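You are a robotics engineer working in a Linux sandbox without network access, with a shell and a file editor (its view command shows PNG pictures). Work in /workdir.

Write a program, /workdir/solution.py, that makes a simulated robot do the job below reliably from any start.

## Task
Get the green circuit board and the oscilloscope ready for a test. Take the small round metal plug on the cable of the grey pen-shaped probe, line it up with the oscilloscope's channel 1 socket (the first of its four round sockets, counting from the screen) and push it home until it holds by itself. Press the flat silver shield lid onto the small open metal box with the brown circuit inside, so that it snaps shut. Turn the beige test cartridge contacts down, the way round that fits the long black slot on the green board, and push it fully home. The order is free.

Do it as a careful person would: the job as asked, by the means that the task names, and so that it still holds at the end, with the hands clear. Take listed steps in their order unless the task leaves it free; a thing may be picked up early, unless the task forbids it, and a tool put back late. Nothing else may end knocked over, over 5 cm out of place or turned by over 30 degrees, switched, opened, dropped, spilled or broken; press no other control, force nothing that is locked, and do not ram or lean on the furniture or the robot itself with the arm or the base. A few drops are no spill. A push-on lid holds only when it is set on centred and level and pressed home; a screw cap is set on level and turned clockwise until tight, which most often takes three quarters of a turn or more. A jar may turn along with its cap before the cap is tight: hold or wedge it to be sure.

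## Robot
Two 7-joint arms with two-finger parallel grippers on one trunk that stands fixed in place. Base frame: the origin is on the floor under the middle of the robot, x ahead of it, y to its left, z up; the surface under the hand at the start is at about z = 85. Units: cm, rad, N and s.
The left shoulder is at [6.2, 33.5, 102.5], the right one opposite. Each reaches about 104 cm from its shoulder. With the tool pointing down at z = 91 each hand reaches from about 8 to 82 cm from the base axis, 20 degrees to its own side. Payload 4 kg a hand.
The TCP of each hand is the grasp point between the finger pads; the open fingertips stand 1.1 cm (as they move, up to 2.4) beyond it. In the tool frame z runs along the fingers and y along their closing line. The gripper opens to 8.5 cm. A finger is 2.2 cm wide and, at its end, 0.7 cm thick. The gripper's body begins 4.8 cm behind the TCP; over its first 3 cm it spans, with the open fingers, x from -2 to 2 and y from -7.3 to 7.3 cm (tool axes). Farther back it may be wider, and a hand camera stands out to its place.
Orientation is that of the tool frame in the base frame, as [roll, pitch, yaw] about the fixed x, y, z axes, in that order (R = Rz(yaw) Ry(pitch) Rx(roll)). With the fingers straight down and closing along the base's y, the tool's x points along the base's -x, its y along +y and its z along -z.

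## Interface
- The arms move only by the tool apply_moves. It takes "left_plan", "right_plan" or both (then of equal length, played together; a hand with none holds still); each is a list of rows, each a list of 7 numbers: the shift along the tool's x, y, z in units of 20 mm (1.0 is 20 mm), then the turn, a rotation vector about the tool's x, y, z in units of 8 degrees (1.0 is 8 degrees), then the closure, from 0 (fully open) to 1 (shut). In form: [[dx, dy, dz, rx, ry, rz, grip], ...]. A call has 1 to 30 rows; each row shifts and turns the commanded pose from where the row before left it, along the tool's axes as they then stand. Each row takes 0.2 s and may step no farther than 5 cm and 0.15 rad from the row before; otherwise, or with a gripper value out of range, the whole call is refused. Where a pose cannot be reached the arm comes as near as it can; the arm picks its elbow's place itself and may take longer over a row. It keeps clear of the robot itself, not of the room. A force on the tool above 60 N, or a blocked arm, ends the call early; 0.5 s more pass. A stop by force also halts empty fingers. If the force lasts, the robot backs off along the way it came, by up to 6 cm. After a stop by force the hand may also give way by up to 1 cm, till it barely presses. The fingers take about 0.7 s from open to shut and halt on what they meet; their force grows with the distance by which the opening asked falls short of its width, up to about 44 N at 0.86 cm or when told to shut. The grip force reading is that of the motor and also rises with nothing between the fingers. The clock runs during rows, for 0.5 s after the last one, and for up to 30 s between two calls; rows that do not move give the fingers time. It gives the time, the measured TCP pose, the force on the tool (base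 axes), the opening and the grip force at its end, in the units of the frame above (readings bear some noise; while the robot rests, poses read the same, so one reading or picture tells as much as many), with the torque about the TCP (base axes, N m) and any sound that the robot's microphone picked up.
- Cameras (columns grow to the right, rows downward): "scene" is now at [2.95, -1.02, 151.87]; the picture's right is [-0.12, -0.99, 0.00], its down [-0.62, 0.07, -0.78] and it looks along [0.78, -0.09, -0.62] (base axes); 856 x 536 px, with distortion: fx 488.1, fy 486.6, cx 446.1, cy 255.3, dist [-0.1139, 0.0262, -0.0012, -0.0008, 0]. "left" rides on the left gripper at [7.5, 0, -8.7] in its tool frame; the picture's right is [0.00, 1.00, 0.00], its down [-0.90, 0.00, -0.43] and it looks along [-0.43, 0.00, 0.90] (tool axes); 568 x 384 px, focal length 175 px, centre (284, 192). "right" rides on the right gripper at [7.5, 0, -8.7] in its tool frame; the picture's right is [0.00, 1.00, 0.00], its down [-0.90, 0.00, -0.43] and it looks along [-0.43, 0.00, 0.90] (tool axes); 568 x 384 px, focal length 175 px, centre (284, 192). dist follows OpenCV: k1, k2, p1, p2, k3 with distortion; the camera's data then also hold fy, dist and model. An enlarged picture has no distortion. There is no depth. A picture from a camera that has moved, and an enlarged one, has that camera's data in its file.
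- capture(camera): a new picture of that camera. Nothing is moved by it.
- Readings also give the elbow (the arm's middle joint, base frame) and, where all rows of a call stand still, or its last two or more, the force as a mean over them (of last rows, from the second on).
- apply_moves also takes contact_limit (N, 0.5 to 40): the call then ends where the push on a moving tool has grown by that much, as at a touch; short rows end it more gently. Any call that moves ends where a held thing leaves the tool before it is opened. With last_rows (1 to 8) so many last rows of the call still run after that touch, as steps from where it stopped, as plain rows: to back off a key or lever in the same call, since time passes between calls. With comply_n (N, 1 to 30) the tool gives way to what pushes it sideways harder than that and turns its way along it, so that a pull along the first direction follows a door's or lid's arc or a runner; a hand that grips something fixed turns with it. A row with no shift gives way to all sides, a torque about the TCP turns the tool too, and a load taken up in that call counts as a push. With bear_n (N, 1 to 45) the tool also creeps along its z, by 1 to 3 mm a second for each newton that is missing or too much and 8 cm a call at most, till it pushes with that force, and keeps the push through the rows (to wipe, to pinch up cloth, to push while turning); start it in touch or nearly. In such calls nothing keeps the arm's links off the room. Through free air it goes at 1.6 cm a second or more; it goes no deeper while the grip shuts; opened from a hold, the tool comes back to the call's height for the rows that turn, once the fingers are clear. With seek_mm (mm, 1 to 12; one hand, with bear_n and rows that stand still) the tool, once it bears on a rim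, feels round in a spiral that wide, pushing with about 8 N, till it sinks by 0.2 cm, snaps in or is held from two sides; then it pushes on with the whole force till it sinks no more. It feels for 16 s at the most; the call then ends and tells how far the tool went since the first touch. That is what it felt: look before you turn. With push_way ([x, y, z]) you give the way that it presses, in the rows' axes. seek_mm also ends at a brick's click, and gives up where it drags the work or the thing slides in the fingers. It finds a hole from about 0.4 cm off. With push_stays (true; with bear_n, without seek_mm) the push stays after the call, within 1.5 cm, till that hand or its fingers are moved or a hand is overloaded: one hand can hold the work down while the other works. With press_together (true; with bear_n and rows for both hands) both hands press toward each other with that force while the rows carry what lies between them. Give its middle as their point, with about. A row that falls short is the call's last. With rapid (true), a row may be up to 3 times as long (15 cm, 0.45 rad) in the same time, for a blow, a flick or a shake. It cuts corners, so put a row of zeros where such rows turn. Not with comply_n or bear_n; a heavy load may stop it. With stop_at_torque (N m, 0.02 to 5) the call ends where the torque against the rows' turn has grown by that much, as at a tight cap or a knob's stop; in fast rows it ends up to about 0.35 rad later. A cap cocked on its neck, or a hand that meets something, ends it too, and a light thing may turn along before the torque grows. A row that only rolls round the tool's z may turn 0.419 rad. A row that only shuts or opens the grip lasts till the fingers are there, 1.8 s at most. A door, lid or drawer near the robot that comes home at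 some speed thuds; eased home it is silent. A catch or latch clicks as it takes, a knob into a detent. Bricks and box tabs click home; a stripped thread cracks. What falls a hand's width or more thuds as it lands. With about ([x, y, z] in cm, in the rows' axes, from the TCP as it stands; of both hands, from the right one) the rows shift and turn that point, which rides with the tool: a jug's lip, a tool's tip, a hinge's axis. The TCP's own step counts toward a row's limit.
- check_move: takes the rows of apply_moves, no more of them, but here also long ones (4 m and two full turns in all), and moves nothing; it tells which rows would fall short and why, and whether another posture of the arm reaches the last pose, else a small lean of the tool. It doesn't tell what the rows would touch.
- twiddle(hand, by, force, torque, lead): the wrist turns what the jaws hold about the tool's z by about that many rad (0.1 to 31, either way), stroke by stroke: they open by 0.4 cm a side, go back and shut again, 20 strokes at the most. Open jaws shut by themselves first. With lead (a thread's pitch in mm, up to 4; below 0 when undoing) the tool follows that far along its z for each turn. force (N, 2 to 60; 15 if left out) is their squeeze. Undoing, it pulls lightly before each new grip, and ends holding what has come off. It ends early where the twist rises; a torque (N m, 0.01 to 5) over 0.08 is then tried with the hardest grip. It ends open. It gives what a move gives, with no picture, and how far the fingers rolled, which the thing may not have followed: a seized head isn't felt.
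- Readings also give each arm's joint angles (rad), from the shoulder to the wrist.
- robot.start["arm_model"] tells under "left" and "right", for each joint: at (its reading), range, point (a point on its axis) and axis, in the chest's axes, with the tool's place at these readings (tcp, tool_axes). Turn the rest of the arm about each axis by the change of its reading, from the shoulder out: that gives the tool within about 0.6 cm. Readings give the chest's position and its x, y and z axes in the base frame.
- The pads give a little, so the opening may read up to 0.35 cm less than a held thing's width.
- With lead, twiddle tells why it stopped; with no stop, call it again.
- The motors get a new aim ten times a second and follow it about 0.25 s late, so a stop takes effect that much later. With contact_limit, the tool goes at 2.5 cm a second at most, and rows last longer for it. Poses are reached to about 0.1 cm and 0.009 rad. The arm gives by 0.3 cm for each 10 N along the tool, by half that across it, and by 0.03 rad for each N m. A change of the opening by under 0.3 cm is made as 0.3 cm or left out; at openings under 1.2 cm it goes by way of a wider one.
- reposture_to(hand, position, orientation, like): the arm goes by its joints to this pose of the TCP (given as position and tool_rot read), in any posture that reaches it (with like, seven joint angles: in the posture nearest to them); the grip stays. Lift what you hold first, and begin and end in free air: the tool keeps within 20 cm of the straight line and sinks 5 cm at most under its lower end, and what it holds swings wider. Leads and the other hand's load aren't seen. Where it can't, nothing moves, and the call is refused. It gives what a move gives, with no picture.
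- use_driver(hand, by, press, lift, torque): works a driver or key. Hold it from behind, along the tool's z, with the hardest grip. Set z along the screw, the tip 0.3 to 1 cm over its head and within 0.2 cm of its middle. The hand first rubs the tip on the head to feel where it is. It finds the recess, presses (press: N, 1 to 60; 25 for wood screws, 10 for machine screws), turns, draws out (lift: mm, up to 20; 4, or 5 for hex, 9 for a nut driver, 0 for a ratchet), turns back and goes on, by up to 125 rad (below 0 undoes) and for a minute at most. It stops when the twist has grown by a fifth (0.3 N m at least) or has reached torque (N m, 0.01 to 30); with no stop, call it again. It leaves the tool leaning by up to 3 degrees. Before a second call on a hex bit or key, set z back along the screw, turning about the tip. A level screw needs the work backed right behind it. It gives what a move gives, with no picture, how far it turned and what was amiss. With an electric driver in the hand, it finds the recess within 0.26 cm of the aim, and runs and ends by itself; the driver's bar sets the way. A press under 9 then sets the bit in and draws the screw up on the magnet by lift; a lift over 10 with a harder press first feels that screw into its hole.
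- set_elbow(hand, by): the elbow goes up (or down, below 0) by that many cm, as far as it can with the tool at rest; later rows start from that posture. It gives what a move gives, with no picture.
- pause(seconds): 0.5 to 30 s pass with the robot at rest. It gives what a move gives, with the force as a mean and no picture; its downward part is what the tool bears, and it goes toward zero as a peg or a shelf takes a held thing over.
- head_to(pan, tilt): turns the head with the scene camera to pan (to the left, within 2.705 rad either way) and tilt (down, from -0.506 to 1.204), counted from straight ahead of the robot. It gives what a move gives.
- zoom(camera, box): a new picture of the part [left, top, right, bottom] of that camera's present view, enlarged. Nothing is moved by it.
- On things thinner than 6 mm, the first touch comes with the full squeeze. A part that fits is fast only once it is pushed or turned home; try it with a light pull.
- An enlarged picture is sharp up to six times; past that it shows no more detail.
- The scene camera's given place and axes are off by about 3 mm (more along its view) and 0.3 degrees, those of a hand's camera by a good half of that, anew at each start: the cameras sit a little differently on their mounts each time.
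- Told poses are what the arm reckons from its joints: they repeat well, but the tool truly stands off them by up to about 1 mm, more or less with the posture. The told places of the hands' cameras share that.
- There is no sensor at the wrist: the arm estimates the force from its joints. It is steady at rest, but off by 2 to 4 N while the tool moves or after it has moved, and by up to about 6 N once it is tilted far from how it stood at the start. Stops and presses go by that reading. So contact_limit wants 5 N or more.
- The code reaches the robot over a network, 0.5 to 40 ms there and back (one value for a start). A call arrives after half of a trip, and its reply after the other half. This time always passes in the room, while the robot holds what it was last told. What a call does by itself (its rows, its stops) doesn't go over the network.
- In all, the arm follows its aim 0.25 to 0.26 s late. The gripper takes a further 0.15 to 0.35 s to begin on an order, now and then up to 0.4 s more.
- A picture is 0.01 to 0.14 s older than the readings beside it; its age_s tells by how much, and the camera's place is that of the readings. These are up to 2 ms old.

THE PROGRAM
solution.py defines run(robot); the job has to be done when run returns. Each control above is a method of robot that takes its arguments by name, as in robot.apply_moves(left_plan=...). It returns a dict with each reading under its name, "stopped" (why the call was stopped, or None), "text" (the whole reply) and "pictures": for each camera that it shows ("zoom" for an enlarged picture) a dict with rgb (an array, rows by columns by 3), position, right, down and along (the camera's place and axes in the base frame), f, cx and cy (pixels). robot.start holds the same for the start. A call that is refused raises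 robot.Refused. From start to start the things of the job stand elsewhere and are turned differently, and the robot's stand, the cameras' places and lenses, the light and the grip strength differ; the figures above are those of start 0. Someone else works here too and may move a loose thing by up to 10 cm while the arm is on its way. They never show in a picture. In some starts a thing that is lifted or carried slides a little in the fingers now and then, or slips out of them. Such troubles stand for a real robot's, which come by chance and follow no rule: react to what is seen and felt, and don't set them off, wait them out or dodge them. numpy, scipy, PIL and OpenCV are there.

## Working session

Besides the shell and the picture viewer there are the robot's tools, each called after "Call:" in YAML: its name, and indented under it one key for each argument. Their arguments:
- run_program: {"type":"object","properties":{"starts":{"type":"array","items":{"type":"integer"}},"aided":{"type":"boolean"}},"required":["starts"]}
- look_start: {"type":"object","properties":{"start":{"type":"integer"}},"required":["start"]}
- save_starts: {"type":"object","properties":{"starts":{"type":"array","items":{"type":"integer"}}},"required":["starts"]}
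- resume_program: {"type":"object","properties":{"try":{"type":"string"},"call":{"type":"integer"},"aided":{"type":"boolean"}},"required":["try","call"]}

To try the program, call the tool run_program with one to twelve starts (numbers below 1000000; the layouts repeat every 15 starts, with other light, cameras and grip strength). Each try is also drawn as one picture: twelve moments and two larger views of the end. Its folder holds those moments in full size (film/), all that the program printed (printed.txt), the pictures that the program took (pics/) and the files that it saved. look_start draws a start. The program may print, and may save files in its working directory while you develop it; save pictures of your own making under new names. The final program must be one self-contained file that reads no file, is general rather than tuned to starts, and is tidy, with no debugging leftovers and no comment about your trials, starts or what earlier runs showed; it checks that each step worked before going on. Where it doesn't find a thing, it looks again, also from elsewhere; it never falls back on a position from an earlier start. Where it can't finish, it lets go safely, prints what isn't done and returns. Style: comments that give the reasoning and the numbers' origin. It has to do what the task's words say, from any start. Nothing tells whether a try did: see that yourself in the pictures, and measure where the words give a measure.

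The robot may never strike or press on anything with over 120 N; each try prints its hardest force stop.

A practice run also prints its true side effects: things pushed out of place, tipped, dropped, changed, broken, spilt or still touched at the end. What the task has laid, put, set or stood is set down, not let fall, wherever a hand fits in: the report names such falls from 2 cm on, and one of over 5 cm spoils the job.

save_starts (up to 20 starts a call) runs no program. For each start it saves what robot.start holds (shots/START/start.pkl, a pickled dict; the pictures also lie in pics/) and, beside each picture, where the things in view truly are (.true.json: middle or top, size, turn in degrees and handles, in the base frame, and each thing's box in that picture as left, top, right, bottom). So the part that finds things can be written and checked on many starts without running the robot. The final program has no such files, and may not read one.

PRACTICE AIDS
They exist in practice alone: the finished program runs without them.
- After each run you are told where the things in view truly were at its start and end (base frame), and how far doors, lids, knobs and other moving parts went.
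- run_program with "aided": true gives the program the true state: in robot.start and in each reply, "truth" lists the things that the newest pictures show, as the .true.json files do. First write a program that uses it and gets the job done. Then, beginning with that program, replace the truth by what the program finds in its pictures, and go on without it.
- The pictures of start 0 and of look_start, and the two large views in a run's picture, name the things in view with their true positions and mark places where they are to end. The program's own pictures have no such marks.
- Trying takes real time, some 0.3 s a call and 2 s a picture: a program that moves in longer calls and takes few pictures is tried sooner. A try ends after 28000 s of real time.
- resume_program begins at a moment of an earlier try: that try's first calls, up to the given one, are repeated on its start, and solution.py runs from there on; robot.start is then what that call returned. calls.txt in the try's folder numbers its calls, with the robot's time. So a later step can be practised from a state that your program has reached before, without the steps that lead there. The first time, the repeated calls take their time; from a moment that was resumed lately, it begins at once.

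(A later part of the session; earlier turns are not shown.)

```bash
cd /workdir; sed -n 1,330p dev/p3_job.py
```

```text
# ---------------------------------------------------------------------------
# The job
# ---------------------------------------------------------------------------

CLEAR = 104.0                              # a height of the TCP that clears all things in mid bench
RESTING = (1, 1, 0.3, 0.2, 0.2, 10)        # slack of a part on the bench: it lies level
FALLEN = (1, 1, 1.5, 15, 15, 10)           # of one that has fallen: it may lie tilted
HELD = (0.5, 0.02, 0.5, 0.06, 0.5, 0.06)   # and of a held one: it slides in the pads' plane
MATCH = 0.62                               # a true fit matches more of the edges than this

LID_SEAT = shift(0, 0, 0.45)   # the lid's top as it meets the box, from the rim
CARD_TIP = shift(-4.5, 0, 0)   # in the cartridge's frame
UPRIGHT = axes(Z, -X)          # in the slot's frame; the label says "to the gold edge"
PLUG_TIP = shift(2.97, 0, 0)


def squared(grip):
    """A part's pose in the tool as the jaws force it: centred, and flat against the pads."""
    normal = grip[:3, abs(grip[1, :3]).argmax()]
    rotation = turn(np.degrees(np.cross(normal, Y)) * np.sign(normal[1])) @ shift(-place(grip)) @ grip
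    return shift(place(grip) * (1, 0, 1)) @ rotation


def over(pose, x, y):
    """The same pose over another place of the bench."""
    return shift(x - pose[0, 3], y - pose[1, 3], 0) @ pose


def face_up(pose):
    return pose if pose[2, 2] > 0 else pose @ turn(180 * X)


def tilt(pose):
    return np.degrees(np.arccos(min(abs(pose[2, 2]), 1)))


def levelled(pose):
    return shift(place(pose)) @ turn(heading(pose[:, 0]) * Z) @ inv(face_up(pose)) @ pose


class Push:
    """A held part on its way home along `way`; at `target` it meets the mouth."""

    def __init__(self, hand, target, way, home):
        self.hand, self.target, self.way, self.home = hand, target, way, home
        self.unloaded = hand.force
        hand.rig.snapped = False

    @property
    def depth(self):
        return (place(self.hand.pose @ self.hand.grip) - place(self.target)) @ self.way

    @property
    def force(self):
        return (self.unloaded - self.hand.force) @ self.way

    def press(self, force):
        """Push on up to a force or a snap. The arm gives 1 cm for about 20 N."""
        for _ in range(12):
            missing = force - self.force
            if self.hand.rig.snapped or missing < 1.5 or self.depth > self.home + 0.6:
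                break
            if self.hand.push_to(shift(self.way * np.clip(missing / 20, 0.15, 0.4)) @ self.hand.aim):
                break

    def ease(self):
        """Take most of the push off, lest the hand lurch as it lets go, but never pull.

        The force may read up to 6 N too high.
        """
        for _ in range(3):
            if self.force > 8:
                self.hand.push_to(shift(-self.way * self.force / 25) @ self.hand.aim, 0.4)

    def seek(self):
        """Feel round on the rim for the mouth."""
        self.ease()
        way = self.hand.pose[:3, :3].T @ self.way
        self.hand.play(self.hand.rest(2), bear_n=12, seek_mm=3, push_way=way.tolist())
        self.hand.aim = self.hand.pose

    def rock(self, tip, angle):
        """Tip the part about its front end, the one way in which the pads do not square it."""
        pivot = shift(carried(self.hand.grip, place(tip)))
        self.hand.push_to(self.hand.aim @ pivot @ turn(angle * Y) @ inv(pivot), 0.2)

    def finish(self):
        """Ease off; with no snap back out step by step, for the catch may still take."""
        self.ease()
        for _ in range(8):
            if not self.hand.rig.snapped and self.depth > -1.2:
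                self.hand.push_to(shift(-0.5 * self.way) @ self.hand.aim, 0.5)
        if not self.hand.rig.snapped:
            raise Trouble(f"the {self.hand.load.name} did not snap home")


class Job:
    def __init__(self, robot):
        self.rig = Rig(robot)
        self.left, self.right = self.rig.left, self.rig.right
        self.places = {}   # the latest pose of each part that has been found
        self.fallen = {}   # where each part that got loose was last held
        self.tiles = []    # the head's latest pictures of the bench
        self.misses = 0    # how often the fingers have shut without the part

    # -- moving ------------------------------------------------------------

    def go(self, hand, goal, step=4.0, **options):
        stopped = hand.move(goal, step, **options)
        if stopped:
            raise Trouble(stopped)
        if norm(place(hand.pose) - place(goal)) > 0.7:
            raise Trouble(f"the {hand.name} hand cannot reach {place(goal).round()}")

    @staticmethod
    def raised(hand, pose, height=CLEAR):
        """Drawn back along the fingers and up to a height, and in where the arm is too short."""
        way = Z - pose[:3, 2]
        pose = shift(way / way[2] * max(height - pose[2, 3], 0)) @ pose
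        inward = (hand.shoulder - place(pose)) * (1, 1, 0)
        return shift(inward / norm(inward) * max(hand.stretch(pose) - ARM + 1.5, 0) * 1.3) @ pose

    def travel(self, hand, goal):
        """Go to a pose; if it is far, over the top of the things between.

        A load goes no higher than it has to, so that a fall does it no harm.
        """
        if hand.reading("joint angles")[1] < 0:
            self.unfold(hand)
        if norm(place(goal)[:2] - place(hand.aim)[:2]) > 14:
            height = CLEAR if hand.load is None else max(goal[2, 3], hand.aim[2, 3])
            for pose in (hand.aim, goal):
                if pose[2, 3] < height - 1:
                    self.go(hand, self.raised(hand, pose, height))
        self.go(hand, goal, 3.0)

    def park(self, hand):
        """Out of the head's view and of the other hand's way; a load stays over the bench."""
        goal = shift(28, 55 * hand.side, 115) @ tool(30 * hand.side, 10)
        if hand.load:
            self.travel(hand, over(hand.aim, 40, 36 * hand.side))
        elif norm(place(hand.pose) - place(goal)) > 1:
            if hand.aim[2, 3] < CLEAR - 1:
                self.go(hand, self.raised(hand, hand.aim))
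            hand.move(goal, 3.0)

    def unfold(self, hand):
        """Bring an upper arm that leans back over the upright by its joints.

        On a straight line the shoulder might turn over there, and soon meet its end.
        The joint angles are those of the arm model with the elbow up, straight ahead.
        """
        if hand.aim[2, 3] < CLEAR - 1:
            hand.move(self.raised(hand, hand.aim), 2.0)
        self.rig.call("reposture_to", hand=hand.name, position=[52, 33.5 * hand.side, 110],
                      orientation=[np.pi, 0, 0], like=[0, 0.35, 0, 1.25, 0, 1.54, 0])
        hand.aim = hand.pose

    def lift_off(self, hand):
        """Rise straight up. After a lasting push the first move only takes the load off."""
        height = hand.pose[2, 3] + 2.5
        for _ in range(4):
            if hand.pose[2, 3] < height - 0.5:
                hand.aim = hand.pose
                hand.move(shift(0, 0, 2.5) @ hand.aim, 0.8)

    # -- looking -----------------------------------------------------------

    def calibrate(self, hand):
        """Find where the camera sits on its mount from how it sees its own fingers."""
        slack = (0.3, 0.3, 0.3, 0.01, 0.01, 0.01)
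        best = MATCH
        for x, y in ((38, 35), (34, 25), (36, 45)):   # over the bare front of the bench
            if best < 0.85:
                hand.move(shift(x, y * hand.side, 112) @ tool(0, 35))
                view = hand.look_at(finger_edges, hand.pose, 1.2)
                fingers, _ = fit(view, finger_edges, hand.pose, slack, 0.6)
                fingers, match = fit(view, finger_edges, fingers, slack, 0.3)
                if match > best:
                    best, hand.camera = match, inv(fingers) @ view.pose

    def survey(self):
        """Picture the whole bench with the head, in six overlapping tiles."""
        for hand in (self.left, self.right):
            self.park(hand)
        ways = [turn(pan * Z) @ turn(tilt * Y) for tilt, side in ((38, 1), (54, -1))
                for pan in (-34 * side, 0, 34 * side)]
        self.tiles = [self.rig.look(self.rig.head_place + 100 * way[:3, 0], 46) for way in ways]

    def whereabouts(self, part, passed=()):
        """Where a part was last seen; the head's pictures tell it to about 1 cm."""
        for again in (False, True):
            if part not in self.places:
                if again or not self.tiles:
                    self.survey()
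                fallen = part in self.fallen
                region = (self.fallen[part], (18, 18)) if fallen and not again else ((60, 0), (36, 75))
                pose = locate(self.tiles, part, *region, fallen, passed)
                if pose is not None:
                    self.places[part] = pose
        if part not in self.places:
            raise Trouble(f"the {part.name} is nowhere to be seen")
        return self.places[part]

    def measure(self, hand, part, *guesses):
        """A resting part's exact pose from a close picture, or None."""
        view = hand.look_at(part.edges, guesses[0], 1.0)
        if part in self.fallen:
            guesses = [fit(view, part.edges, guess @ turn(18 * axis), FALLEN, 0.7)[0]
                       for guess in guesses for axis in (0 * X, X, -X, Y, -Y)] + list(guesses)
        fits = [fit(view, part.edges, guess, RESTING) for guess in guesses]
        pose, match = max(fits, key=lambda f: f[1] - 0.002 * tilt(f[0]))
        if match < MATCH or not -0.6 < pose[2, 3] - part.height < (4 if part in self.fallen else 0.6):
            return None
        self.places[part] = levelled(pose) if tilt(pose) < 3 else pose
        return self.places[part]

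    def inspect(self, hand, part, vantage):
        """Bring a hand to `vantage(pose)` over a part and measure the part from there.

        The part may have been moved meanwhile, so the hand first searches round
        the place and follows; failing that, the head looks over the bench anew.
        """
        passed = []
        for attempt in range(6):
            guess = self.whereabouts(part, passed)
            self.travel(hand, vantage(guess) @ shift(0, 0.7 * (attempt % 3), -0.7 * (attempt % 3)))
            seen = locate([hand.look([place(guess)], 13)], part, place(guess), (11, 11), part in self.fallen)
            if seen is not None and norm((place(seen) - place(guess))[:2]) > 1.8:
                self.places[part] = seen
                continue
            ends = (0, 180) if part is LID else (0,)   # its patches look alike both ways round
            pose = None if seen is None else self.measure(hand, part, *[seen @ turn(end * Z) for end in ends])
            if pose is not None:
                return pose
            if seen is None or attempt % 2:
                passed = [place(guess)] if attempt % 2 and not passed else []
                del self.places[part]
                self.tiles = []
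        raise Trouble(f"the {part.name} cannot be made out")

    def lose(self, part, pose):
        """A part has got loose at `pose`: the search for it begins under that place."""
        self.fallen[part] = place(pose)
        self.places[part] = shift(place(pose)[:2], part.height) @ turn(heading(pose[:, 0]) * Z)

    def check_grip(self, hand):
        """Measure how the held part lies in the fingers; its weight may have drawn it down."""
        part, grip = hand.load, squared(hand.grip)
        known = hand.pose @ grip
        view = hand.look_at(part.edges, known, 1.3)
        down = hand.pose[2, :3] * (-1, 0, -1)
        down /= max(norm(down), 0.1)

        def best(changes):
            # Of two fits that match alike, the one nearer to the known grip is likelier.
            fits = [fit(view, part.edges, hand.pose @ change @ grip, HELD, frame=hand.pose) for change in changes]
            return max(fits, key=lambda f: f[1] - 0.1 * norm(place(inv(known) @ f[0]))
                       - 0.002 * norm(turn_between(known, f[0])))

        slides = [shift(slide * down) for slide in (0, 0.35, 0.7, 1.05)]
        pose, match = best(slides)
        if match < 0.78:   # a push or the cable may also have shoved or turned it
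            pose, match = best(slides + [shift(x, 0, z) @ turn(angle * Y) for x in (-0.6, 0, 0.6)
                                         for z in (-0.6, 0, 0.6) for angle in range(-24, 25, 8)])
        if match < MATCH - 0.1:
            raise Trouble(f"the {part.name} does not show in the {hand.name} hand")
        hand.grip = inv(hand.pose) @ pose

    # -- taking and letting go ---------------------------------------------

    def seize(self, hand, part, pose):
        """Shut the fingers on a part; they must stop at its width."""
        hand.load, hand.grip, hand.slipped = part, squared(inv(hand.pose) @ pose), False
        # 0.75 cm under the lid's width gives nearly the full force, and spares the box if the lid slips.
        hand.open_to(hand.width - 0.75 if part is LID else 0)
        if abs(hand.reading("opening") - hand.width) > 0.35:   # what the pads may give
            hand.load = None
            self.misses += 1
            raise Trouble(f"the {hand.name} hand missed the {part.name}")

    def take(self, hand, part, pose, grasp, gap):
        """Take a part that lies at `pose`, with the tool at `grasp` and `gap` cm to spare.

        The parts are low, so the open fingers feel for the bench and then rise by
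        as much as their tips will swing down in shutting.
        """
        hold = inv(pose) @ grasp
        width = part.size[abs(hold[:3, 1]).argmax()]
        hand.open_to(width + gap)
        self.go(hand, grasp @ shift(0, 0, -3.5), 2.0)
        pose = self.measure(hand, part, pose)
        if pose is None:
            raise Trouble(f"the {part.name} is no longer under the hand")
        grasp = pose @ hold
        up = Z - grasp[2, 1] * grasp[:3, 1]   # in the pads' plane
        self.go(hand, shift(1.6 * up) @ grasp, 1.0)
        swing = (fingertips(width) - fingertips(width + gap)) * -grasp[2, 2]
        if (hand.move(shift(0.2 * up) @ grasp, 0.4, contact_limit=8)
                or hand.move(shift(-(swing + 0.8) * up) @ grasp, 0.12, contact_limit=5)):
            grasp = shift((swing + 0.1) * up) @ hand.aim
        hand.move(grasp, 0.2)
        self.seize(hand, part, pose)
        self.go(hand, shift(0, 0, 1.0) @ hand.aim, 0.8)

    @staticmethod
    def rescue_grasp(hand, part, pose):
        """By its sides, as steeply as the arm reaches, and with the camera never low."""
        grasps = [face_up(pose) @ shift(0, 0, -0.3) @ tool(yaw, lean) @ shift(0, 0, -fingertips(part.size[1]))
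                  for lean in range(0, 61, 5) for yaw in (0, 180)]
        return hand.first_in_reach(sorted((g for g in grasps if g[2, 0] > -0.15), key=tilt))

    def pick(self, hand, part, grasp, gap):
        """Find a part and take it; `grasp(pose)` gives the tool's pose for it.

        One that has fallen awkwardly is first taken from above and laid straight.
        """
        back = shift(-2, 0, -8)
        hand.open_to(max(part.size[:2]) + gap)
        if part in self.fallen and part is not LID:
            pose = self.inspect(hand, part, lambda pose: self.rescue_grasp(hand, part, pose) @ back)
            if tilt(pose) > 8 or tilt(grasp(pose)) > 40 or hand.strain(grasp(pose)) > 0.95:
                self.take(hand, part, pose, self.rescue_grasp(hand, part, pose), max(gap, 1.1))
                self.lay_down(hand)
        pose = self.inspect(hand, part, lambda pose: grasp(pose) @ back)
        self.take(hand, part, pose, grasp(pose), gap)

    def release(self, hand, back=5):
```

```bash
cd /workdir; sed -n 331,610p dev/p3_job.py
```

```text
        """Open a little wider than the part and draw back along the fingers."""
        hand.open_to(hand.width + (0.6 if hand.width > 5 else 1.6))
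        hand.load, hand.aim = None, hand.pose
        hand.move(hand.aim @ shift(0, 0, -back), 1.0)

    def lay_down(self, hand):
        """Set the load down on the bare front of the bench, pointing to the middle."""
        part = hand.load
        slope = 30 if abs(hand.grip[1, 2]) > 0.5 else 0   # a finger under it needs room
        lying = turn(-slope * Y) @ turn(180 * (hand.grip[2, 2] > 0.3) * X) @ inv(hand.grip)
        goals = [shift(37, 20 * hand.side, 91) @ turn(yaw * hand.side * Z) @ lying for yaw in (-90, 90)]
        try:
            self.go(hand, self.raised(hand, hand.aim, hand.aim[2, 3] + 5), 2.0)
            self.travel(hand, hand.first_in_reach(goals))
        except Trouble:
            if hand.slipped:
                raise
        hand.move(shift(0, 0, TABLE - hand.aim[2, 3]) @ hand.aim, 0.4, contact_limit=5)
        self.lose(part, hand.pose @ hand.grip)
        self.release(hand)

    # -- pushing home ------------------------------------------------------

    def line_up(self, hand, target, way):
        """Bring the held part to 0.3 cm short of `target`.

        Several short moves one way let the aim make up for the joints' friction.
        """
        self.go(hand, shift(-1.8 * way) @ target @ inv(hand.grip), 1.5)
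        self.check_grip(hand)
        for gap in (1.1, 0.6, 0.3):
            self.go(hand, shift(-gap * way) @ target @ inv(hand.grip), 0.3)

    def insert(self, hand, mouth, way, tip, home, probe):
        """Push the held part's `tip` into a mouth till it snaps, `home` cm in.

        A push of `probe` N takes it well in, unless it sits on the rim.
        """
        self.line_up(hand, mouth @ inv(tip), way)
        push = Push(hand, mouth @ inv(tip), way, home)
        push.press(probe)
        if not self.rig.snapped:
            self.check_grip(hand)
            astray = norm(np.cross(carried(hand.pose @ hand.grip, place(tip)) - place(mouth), way))
            if push.depth < 0.3 and astray < 0.3:
                push.seek()
        for angle in (0, 2.5, -5, 7.5, -10):   # the catch only takes a part that stands straight
            if not self.rig.snapped and push.depth > 0.3:
                push.rock(tip, angle)
                push.press(30)
        push.finish()

    def let_go(self, hand):
        """Let go of a part that has snapped home, and see that it stays."""
        part, pose = hand.load, hand.pose @ hand.grip
        self.release(hand, 3)
        _, match = fit(hand.look_at(part.edges, pose, 1.3), part.edges, pose, (0.3, 0.3, 0.3, 1, 1, 1), 0.5)
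        if not self.rig.snapped or match < MATCH - 0.2:
            self.lose(part, pose)
            raise Trouble(f"the {part.name} does not stay")

    # -- the lid -----------------------------------------------------------

    def lid_grasp(self, lid):
        """Square over its short edges, the fingertips 1 mm above its rim.

        The long edges serve where they lie more alike in height, and by turns
        after a miss, for something may lie in a finger's way. Over a lid that
        leans, the camera keeps to the high side.
        """
        across = (abs(lid[2, 0]) > abs(lid[2, 1]) + 0.1) != self.misses % 2
        above = lid @ shift(0, 0, fingertips(LID.size[int(across)]) - 0.3)
        grasps = [above @ tool(yaw + 90 * across) for yaw in (90, -90)]
        return self.left.first_in_reach(sorted(grasps, key=lambda g: (g[2, 0] < -0.15, self.left.strain(g))))

    def shut_lid(self):
        hand = self.left
        if hand.load is None:
            self.pick(hand, LID, self.lid_grasp, 1.1)
            lid = levelled(hand.aim @ hand.grip)
            self.go(hand, shift(0, 0, max(89.4 - lid[2, 3], 1.5)) @ lid @ inv(hand.grip), 1.5)
            self.check_grip(hand)
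            # A long way leads along the bare front of the bench, where a fall would hit nothing.
            start, end = hand.aim[1, 3], self.whereabouts(BOX)[1, 3]
            if start - end > 18:
                for y in (start, end + 8):
                    self.go(hand, over(hand.aim, 42, y), 3.0)

        def seat(box):
            return hand.first_in_reach([box @ LID_SEAT @ turn(yaw * Z) for yaw in (0, 180)],
                                       lambda lid: lid @ inv(hand.grip))

        # Drawn back 7 cm, the lid leaves the camera a free view straight down into the box.
        box = self.inspect(hand, BOX, lambda box: shift(0, 0, 1.8) @ seat(box) @ inv(hand.grip) @ shift(-7, 0, 0))
        self.line_up(hand, seat(box), -Z)
        push = Push(hand, seat(box), -Z, 0.3)
        push.press(30)
        push.finish()
        self.let_go(hand)

    # -- the cartridge -----------------------------------------------------

    def cartridge_grasp(self, cartridge):
        """By its two narrow sides, leaning back 33 degrees: for reach, and to leave its top free."""
        return face_up(cartridge) @ shift(-0.4, 0, 1.37) @ tool(0, 33)

    def hand_over(self):
        """Pass the cartridge to the right hand, over the bare front of the bench.

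        That hand takes it by its faces, from the top, and leans along the slot no
        more than it has to for reach.
        """
        left, right = self.left, self.right
        seated = self.whereabouts(SLOT) @ UPRIGHT @ inv(CARD_TIP)
        grasps = [shift(1.6, 0, 0) @ axes(Y, -X) @ turn(lean * Y) for lean in sorted(range(-36, 16, 2), key=abs)]
        grasp = right.first_in_reach(grasps, lambda grasp: seated @ grasp)
        meeting = shift(40, 4, 93) @ turn(-90 * Z) @ turn(-30 * Y) @ turn(-10 * X)
        if left.grip[2, 2] > 0:   # it was lying on its face
            meeting = meeting @ turn(180 * X)
        self.go(left, shift(0, 8, 0) @ meeting @ inv(left.grip), 3.0)
        right.open_to(3.5)
        self.travel(right, meeting @ shift(9, 0, 0) @ grasp)
        self.check_grip(left)
        self.go(left, meeting @ inv(left.grip), 2.0)
        self.go(right, meeting @ shift(5, 0, 0) @ grasp, 1.5)
        self.check_grip(left)
        cartridge = left.pose @ left.grip
        self.go(right, cartridge @ shift(4.5, 0, 0) @ grasp, 1.5)
        self.go(right, cartridge @ grasp, 0.5, contact_limit=8)
        self.seize(right, CARTRIDGE, cartridge)
        self.release(left)
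        self.park(left)

    def slot_vantage(self, slot):
        """Drawn back along the slot till the camera sees all of it past the cartridge's corner."""
        hand = self.right
        above = shift(0, 0, 2.5) @ slot @ UPRIGHT @ inv(CARD_TIP)
        vantages = []
        for lean in range(0, -31, -3):
            swung = above @ inv(hand.grip) @ turn(lean * Y)
            eye = carried(inv(slot) @ swung, place(hand.camera))
            corner = carried(inv(slot) @ swung @ hand.grip, (-2.9, 3.6, 0))
            hidden = corner[1] - (eye[1] - corner[1]) * corner[2] / (eye[2] - corner[2])
            vantages.append(shift(-(hidden + 3.5) * slot[:3, 1]) @ swung)
        return hand.first_in_reach(vantages)

    def clear_socket(self, socket):
        """If the seated cartridge bars the way to the socket, slide the board aside by it.

        The hand with the plug is 13 cm wide, and lower than the cartridge's top
        within 12 cm of the socket. The board goes well under the 5 cm that it may.
        """
        hand = self.right
        corners = carried(inv(socket) @ hand.pose @ hand.grip, [(0, y, z) for y in (-3.6, 3.6) for z in (-0.7, 0.7)])
        side = np.sign(corners[:, 1].mean())
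        overlap = (7 - side * corners[corners[:, 0] > -12, 1]).max(initial=0)
        if overlap > 0:
            hand.move(shift(side * min(overlap, 3.2) * socket[:3, 1]) @ hand.aim, 0.3, contact_limit=12)

    def seat_cartridge(self):
        left, right = self.left, self.right
        socket = self.whereabouts(SOCKET)
        if right.load is None:
            if left.load is None:
                # Opened no wider than this, the fingers stay clear of the power supply beside it.
                self.pick(left, CARTRIDGE, self.cartridge_grasp, 0.65)
                self.go(left, shift(-4, -2, 3) @ left.aim, 2.0)
                self.check_grip(left)
            self.hand_over()
        slot = self.inspect(right, SLOT, self.slot_vantage)
        self.insert(right, slot @ UPRIGHT, -Z, CARD_TIP, 0.9, 22)
        self.clear_socket(socket)
        self.let_go(right)

    # -- the plug ----------------------------------------------------------

    def plug_grasp(self, plug, lean):
        """By the dark body, from behind, the fingers' lower corners just off the bench."""
        tips = shift(0.8, 0, 1.1 * np.sin(np.radians(lean)) - 0.6)
        return plug @ tips @ tool(0, lean) @ shift(0, 0, -fingertips(PLUG.size[1]))

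    def hold_scope(self, socket):
        """Press on the oscilloscope's top: it slides at 11 N, and the plug needs 20."""
        hand = self.left
        top = hand.first_in_reach([socket @ shift(4.3, 6, 14.4) @ tool(-35, lean) @ shift(0, 0, -fingertips(0))
                                   for lean in range(40, 66, 2)])
        hand.open_to(0)
        self.travel(hand, shift(-8, 4, 6) @ top)
        self.go(hand, shift(0, 0, 2.5) @ top, 2.0)
        if not hand.move(shift(0, 0, -1.5) @ top, 0.4, contact_limit=6):
            raise Trouble("the left hand did not meet the oscilloscope's top")
        way = hand.pose[:3, :3].T @ (-Z - 0.1 * socket[:3, 0])
        hand.play(hand.rest(4), bear_n=30, push_way=way.tolist(), push_stays=True)

    def connect_plug(self):
        hand = self.right
        socket = self.whereabouts(SOCKET)
        if hand.load is None:
            # The least lean that reaches the socket keeps the hand highest over the board.
            pushed = socket @ shift(2.5, 0, 0) @ inv(PLUG_TIP)
            lean = hand.first_in_reach(range(40, 66), lambda lean: self.plug_grasp(pushed, lean))
            self.pick(hand, PLUG, lambda pose: self.plug_grasp(pose, lean), 1.7)
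            self.check_grip(hand)
            # The cable has to pass in front of the soldering iron that stands between.
            self.go(hand, shift(min(56 - hand.aim[0, 3], 0), 6, 97 - hand.aim[2, 3]) @ hand.aim)
            self.go(hand, shift(55, place(socket)[1] - 26, 97) @ tool(0, lean))
            self.go(hand, shift(66, place(socket)[1] - 2, 98) @ tool(0, lean))
        socket = self.inspect(hand, SOCKET, lambda socket: socket @ shift(-5, 0, 5) @ inv(hand.grip @ PLUG_TIP))
        try:
            self.hold_scope(socket)
            self.go(hand, socket @ shift(-3, 0, 2) @ inv(hand.grip @ PLUG_TIP), 1.5)
            socket = self.measure(hand, SOCKET, socket)
            if socket is None:
                raise Trouble("the socket is no longer in front of the plug")
            self.insert(hand, socket, socket[:3, 0], PLUG_TIP, 1.25, 11)
            self.let_go(hand)
        finally:
            self.lift_off(self.left)

    # -- the whole ---------------------------------------------------------

    def recover(self):
        """After trouble: see what the hands still hold, and get the empty ones clear."""
        for hand in (self.left, self.right):
            hand.aim = hand.pose
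            if hand.load:
                hand.play(hand.rest(3))   # empty jaws need a moment to run shut
                if hand.slipped or abs(hand.reading("opening") - hand.width) > 0.35:
                    self.lose(hand.load, hand.pose @ hand.grip)
                    hand.load = None
            if hand.load is None and hand.pose[2, 3] < CLEAR:
                hand.open_to(hand.reading("opening") + 1.0)
                hand.move(hand.aim @ shift(0, 0, -5), 1.5)

    def start_afresh(self):
        for hand in (self.left, self.right):
            if hand.load:
                self.lay_down(hand)

    def attempt(self, action):
        try:
            action()
        except Trouble as trouble:
            print(f"Trouble: {trouble}.")
            with contextlib.suppress(Trouble):
                self.recover()
            return False
        return True

    def complete(self, step):
        """Four tries with the grip that there is, and four more after laying the part down."""
        for _ in range(2):
            if any(self.attempt(step) for _ in range(4)):
                return True
            self.attempt(self.start_afresh)
        return False

    def get_ready(self):
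        for hand in (self.left, self.right):
            self.calibrate(hand)
            self.park(hand)

    def get_clear(self):
        for hand in (self.left, self.right):
            hand.move(self.raised(hand, hand.aim), 2.0)
            hand.move(shift(-8, 0, 2) @ hand.aim)


def run(robot):
    job = Job(robot)
    job.attempt(job.get_ready)
    # The plug comes last, so that its cable never lies in the way.
    steps = {"shutting the lid": job.shut_lid, "seating the cartridge": job.seat_cartridge,
             "connecting the plug": job.connect_plug}
    undone = [name for name, step in steps.items() if not job.complete(step)]
    job.attempt(job.get_clear)
    print("Not done: " + ", ".join(undone) + "." if undone else "All three steps are done.")
```

```bash
cd /workdir; cat dev/dbg.py; cat dev/inj2.py; cat dev/sub.py; cat dev/sv.py
```

```text
# ------------------------------------------------------------ development only
import pickle as _pk, traceback as _tb
np.set_printoptions(precision=2, suppress=True, linewidth=200)
_S = dict(n=0, rig=None, calls=0, fits=[], log=open('log.txt', 'w'))
def _six(p): return np.r_[place(p), turn_between(np.eye(4), p)]
def _p(*a, loud=False):
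    t = '%5.1f' % (_S['rig'].readings['time'] if _S['rig'] else 0)
    print(t, *a, file=_S['log'], flush=True)
    if loud: _print(t, *a)
_print = print
def _say(*a): _p('#%d' % _S['calls'], *a, loud=True)
_call = Rig.call
def call(self, control, **a):
    _S['rig'] = self; _S['calls'] += 1
    r = _call(self, control, **a)
    for h in ('left', 'right'):
        q = np.degrees(r[h + '_joint angles'])
        if abs(q[2]) > abs(_S.setdefault(h, (0, np.zeros(7)))[1][2]): _S[h] = (_S['calls'], q)
    extra = [l[:150] for l in r['text'].split('\n') if any(k in l for k in ('heard', 'reach', 'short', 'seek', 'sank', 'felt', 'slid')) and not l.startswith('stopped')]
    if r['stopped'] or extra: _p('  call', _S['calls'], 'STOP' if r['stopped'] else '', (r['stopped'] or '')[:90], extra)
    return r
Rig.call = call
_zoom = Rig.zoom
def zoom(self, *a):
    _S['calls'] += 1
    return _zoom(self, *a)
Rig.zoom = zoom
_look = Hand.look
def look(self, points, margin):
    v = _look(self, points, margin); _S['n'] += 1; v.n = _S['n']; v.tcp = self.pose; v.hand = self.name; _S['fits'] = []; _S['view'] = v
    return v
Hand.look = look
def _keep(tag, **more):
    v = _S['view']
    _pk.dump(dict(rgb=v.rgb.astype(np.uint8), f=v.f, cx=v.centre[0], cy=v.centre[1], pose=v.pose, tcp=v.tcp, hand=v.hand, fits=_S['fits'], **more), open(f'v_{v.n:02d}_{tag}.pkl', 'wb'))
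_fit = fit
def fit(view, outline, guess, slack, reach=0.3, frame=None):
    p, q = _fit(view, outline, guess, slack, reach, frame); _S['fits'].append((guess, p, q)); return p, q
_search = search
def search(*a):
    r = _search(*a); _S['scores'].append(r[1]); return r
_locate = locate
def locate(views, part, centre, reach, fallen, passed=()):
    _S['scores'] = []
    p = _locate(views, part, centre, reach, fallen, passed)
    _p('locate', part.name, 'head' if len(views) > 1 else f'v{views[0].n}', None if p is None else np.r_[place(p), heading(p[:, 0]), p[2, 2]], np.array(_S['scores'][1::2]))
    if len(views) == 1: _keep('wide_' + part.name, centre=centre)
    return p
def _wrap(cls, name):
    old = getattr(cls, name)
    def deco(f):
        setattr(cls, name, lambda self, *a, **k: f(old, self, *a, **k))
    return deco
@_wrap(Job, 'measure')
def _(old, self, hand, part, guess, *a):
    p = old(self, hand, part, guess, *a); _keep('at_' + part.name, result=p)
    _p('measure', part.name, f"v{_S['n']}", None if p is None else np.r_[place(p), heading(p[:, 0]), tilt(p)], 'match', np.array(sorted(f[2] for f in _S['fits'])[::-1])[:4])
    return p
@_wrap(Job, 'check_grip')
def _(old, self, hand):
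    was = hand.grip
    try: old(self, hand)
    finally:
        _keep('held_' + hand.load.name + '_' + hand.name, old=was, grip=hand.grip)
        d = hand.grip @ inv(was); m = place(hand.grip) - place(was)
        _p('SLID' if norm(m) > .22 else 'grip', hand.name, hand.load.name, f"v{_S['n']}", m, turn_between(np.eye(4), d), 'match %.2f' % max(f[2] for f in _S['fits']), len(_S['fits']), 'open', hand.reading('opening'))
def _off(push):
    hand = push.hand; tip = {CARTRIDGE: CARD_TIP, PLUG: PLUG_TIP}.get(hand.load, np.eye(4))
    return _six(inv(push.target @ tip) @ hand.pose @ hand.grip @ tip)
@_wrap(Push, '__init__')
def _(old, self, hand, *a):
    old(self, hand, *a); _S['push'] = self
    _p('lined up', hand.load.name, 'call', _S['calls'], _off(self), 'twist %.0f strain %.2f lean %.0f q7 %.0f' % (hand.swing_and_yaw(hand.pose)[2], hand.strain(hand.pose), norm(hand.swing_and_yaw(hand.pose)[0]), np.degrees(hand.reading('joint angles')[6])))
@_wrap(Hand, 'push_to')
def _(old, self, goal, step=.2, **o):
    r = old(self, goal, step, **o); push = _S.get('push')
    if push and push.hand is self and self.load: _p('   push d %.2f' % push.depth, _off(push), 'F', self.force - push.unloaded, 'left F', self.rig.left.force if self.load is PLUG else '')
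    return r
@_wrap(Push, 'seek')
def _(old, self):
    _p('SEEK', self.hand.load.name); old(self); _p('   sought d %.2f' % self.depth, _off(self))
@_wrap(Push, 'finish')
def _(old, self):
    try: old(self)
    finally: _S['push'] = None
@_wrap(Job, 'clear_socket')
def _(old, self, socket):
    a = self.right.pose; f = self.right.force; old(self, socket); _p('board slid', place(self.right.pose) - place(a), self.right.force - f)
@_wrap(Job, 'unfold')
def _(old, self, hand):
    q = np.degrees(hand.reading('joint angles')).round(); t = self.rig.readings['time']; old(self, hand)
    _p('unfold', hand.name, q, np.degrees(hand.reading('joint angles')).round(), '%.1f s' % (self.rig.readings['time'] - t))
@_wrap(Job, 'lay_down')
def _(old, self, hand):
    _p('LAY DOWN', hand.load.name); old(self, hand)
@_wrap(Job, 'let_go')
def _(old, self, hand):
    name = hand.load.name; n = _S['n']
    try: old(self, hand)
    finally:
        if _S['n'] > n and _S['fits']:
            _keep('done_' + name); g, p, q = max(_S['fits'], key=lambda f: f[2])
            _p('DONE', name, 'call', _S['calls'], 'by sight moved', _six(inv(g) @ p), 'match %.2f' % q, 'at', place(p))
@_wrap(Job, 'calibrate')
def _(old, self, hand):
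    old(self, hand); _keep('fingers_' + hand.name); _p('camera', hand.name, place(hand.camera) - place(HAND_CAMERA), 'match %.2f' % _S['fits'][-1][2])
@_wrap(Job, 'seize')
def _(old, self, hand, part, pose, *a):
    try: old(self, hand, part, pose, *a)
    finally: _p('seize', part.name, 'call', _S['calls'], 'opening', hand.reading('opening'), 'grip', hand.reading('grip_force'), 'F', hand.force, 'tcp z %.2f' % hand.pose[2, 3], 'in tool', place(inv(hand.pose) @ pose))
def print(*a, **k):
    if 'file' in k: _print(*a, **k)
    else: _say(*[str(x)[:130] for x in a])
_run = run
def run(robot):
    try: _run(robot)
    except Exception: _print(_tb.format_exc()); _p(_tb.format_exc())
    for h in ('left', 'right'): _p('most turned shoulder', h, _S[h][0], _S[h][1].round())

# ---- dev: staged drops
import os
_N = int(os.getcwd().split('start')[-1]) if 'start' in os.getcwd() else -1
_PLAN = {0: ('lid', 4.7, .5, 5), 1: ('lid', -4.6, 1, -10), 2: ('lid', 0, 4.2, 0), 3: ('lid', 0, -3.3, 15), 4: ('lid', 5.5, 0, 0), 5: ('lid', -3.5, 3.2, 40),
         6: ('lid', 0, -7, 0), 7: ('lid', 1.5, -1, 20), 8: ('lid', -4, 0, 60), 9: ('lid', 0, 5, 10), 10: ('lid', 6, 0, 0), 11: ('lid', 0, 7, 0), 12: ('lid', 2, 3, -30), 13: ('lid', 0, -4.6, 0), 14: ('lid', 0, 0, 0)}
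_I = _PLAN[_N % 15]; _S['done'] = False
def _drop(hand):
    _S['done'] = True; _say('STAGED DROP', _I, place(hand.pose))
    hand.open_to(hand.width + 1); hand.play(hand.rest(3)); hand.slipped = True
    raise Trouble('staged drop')
@_wrap(Job, 'line_up')
def _(old, self, hand, target, way):
    if _I[0] == 'lid' and hand.load is LID and not _S['done']:
        self.go(hand, shift(0, 0, 1.8) @ target @ shift(_I[1], _I[2], 0) @ turn(_I[3] * Z) @ inv(hand.grip)); _drop(hand)
    old(self, hand, target, way)
@_wrap(Job, 'go')
def _(old, self, hand, goal, *a, **k):
    far = norm((place(goal) - place(hand.aim))[:2]) > 12
    kind = {(CARTRIDGE, 'left'): 'cartL', (CARTRIDGE, 'right'): 'cartR', (PLUG, 'right'): 'plug'}.get((hand.load, hand.name))
    if far and not _S['done'] and kind == _I[0]:
        if kind == 'plug':
            _S['leg'] = _S.get('leg', 0) + 1
            if _S['leg'] == _I[1]: old(self, hand, goal, *a, **k); _drop(hand)
        else:
            rows = hand.rows_to(goal, 3.0); hand.play(rows[:int(len(rows) * _I[1] + .5)]); hand.aim = hand.pose; _drop(hand)
    old(self, hand, goal, *a, **k)
_whole = _run
def _run(robot):
    if _I[0] == 'none': return _whole(robot)
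    job = Job(robot); job.misses = int(_N % 15 in (7, 11)); job.attempt(job.get_ready)
    _say('result', job.complete({'lid': job.shut_lid, 'cartL': job.seat_cartridge, 'cartR': job.seat_cartridge, 'plug': job.connect_plug}[_I[0]]))
    job.attempt(job.get_clear)
def sub(path,pairs):
    s=open(path).read()
    for a,b in pairs:
        assert s.count(a)==1,(path,a,s.count(a))
        s=s.replace(a,b)
    open(path,'w').write(s)
def between(path,start,end,new):
    s=open(path).read(); assert s.count(start)==1,(start,s.count(start)); i=s.index(start); j=s.index(end,i) if end else len(s)
    open(path,'w').write(s[:i]+new+s[j:])
# show saved dev views with their best fit drawn: sv.py cols width files...
import sys
exec(open('/workdir/dev/lab.py').read())
PARTS={p.name:p for p in (LID,BOX,CARTRIDGE,SLOT,SOCKET,PLUG)}
def ld(f):
    d=pickle.load(open(f,'rb')); v=View(d,d['pose']); v.d=d; v.tcp=d['tcp']; return v
if __name__=='__main__':
    out=[]
    for f in sys.argv[3:]:
        v=ld(f); name=os.path.basename(f)[2:-4]; part=[p for n,p in PARTS.items() if n in name][0]
        if v.d['fits']:
            g,p,q=max(v.d['fits'],key=lambda f:f[2]); out.append((f.split('/')[-2]+' '+name+' %.2f'%q,draw(v,part.edges,p,2)))
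        else: out.append((f.split('/')[-2]+' '+name,v.rgb))
    mont(out,int(sys.argv[1]),int(sys.argv[2]))
```

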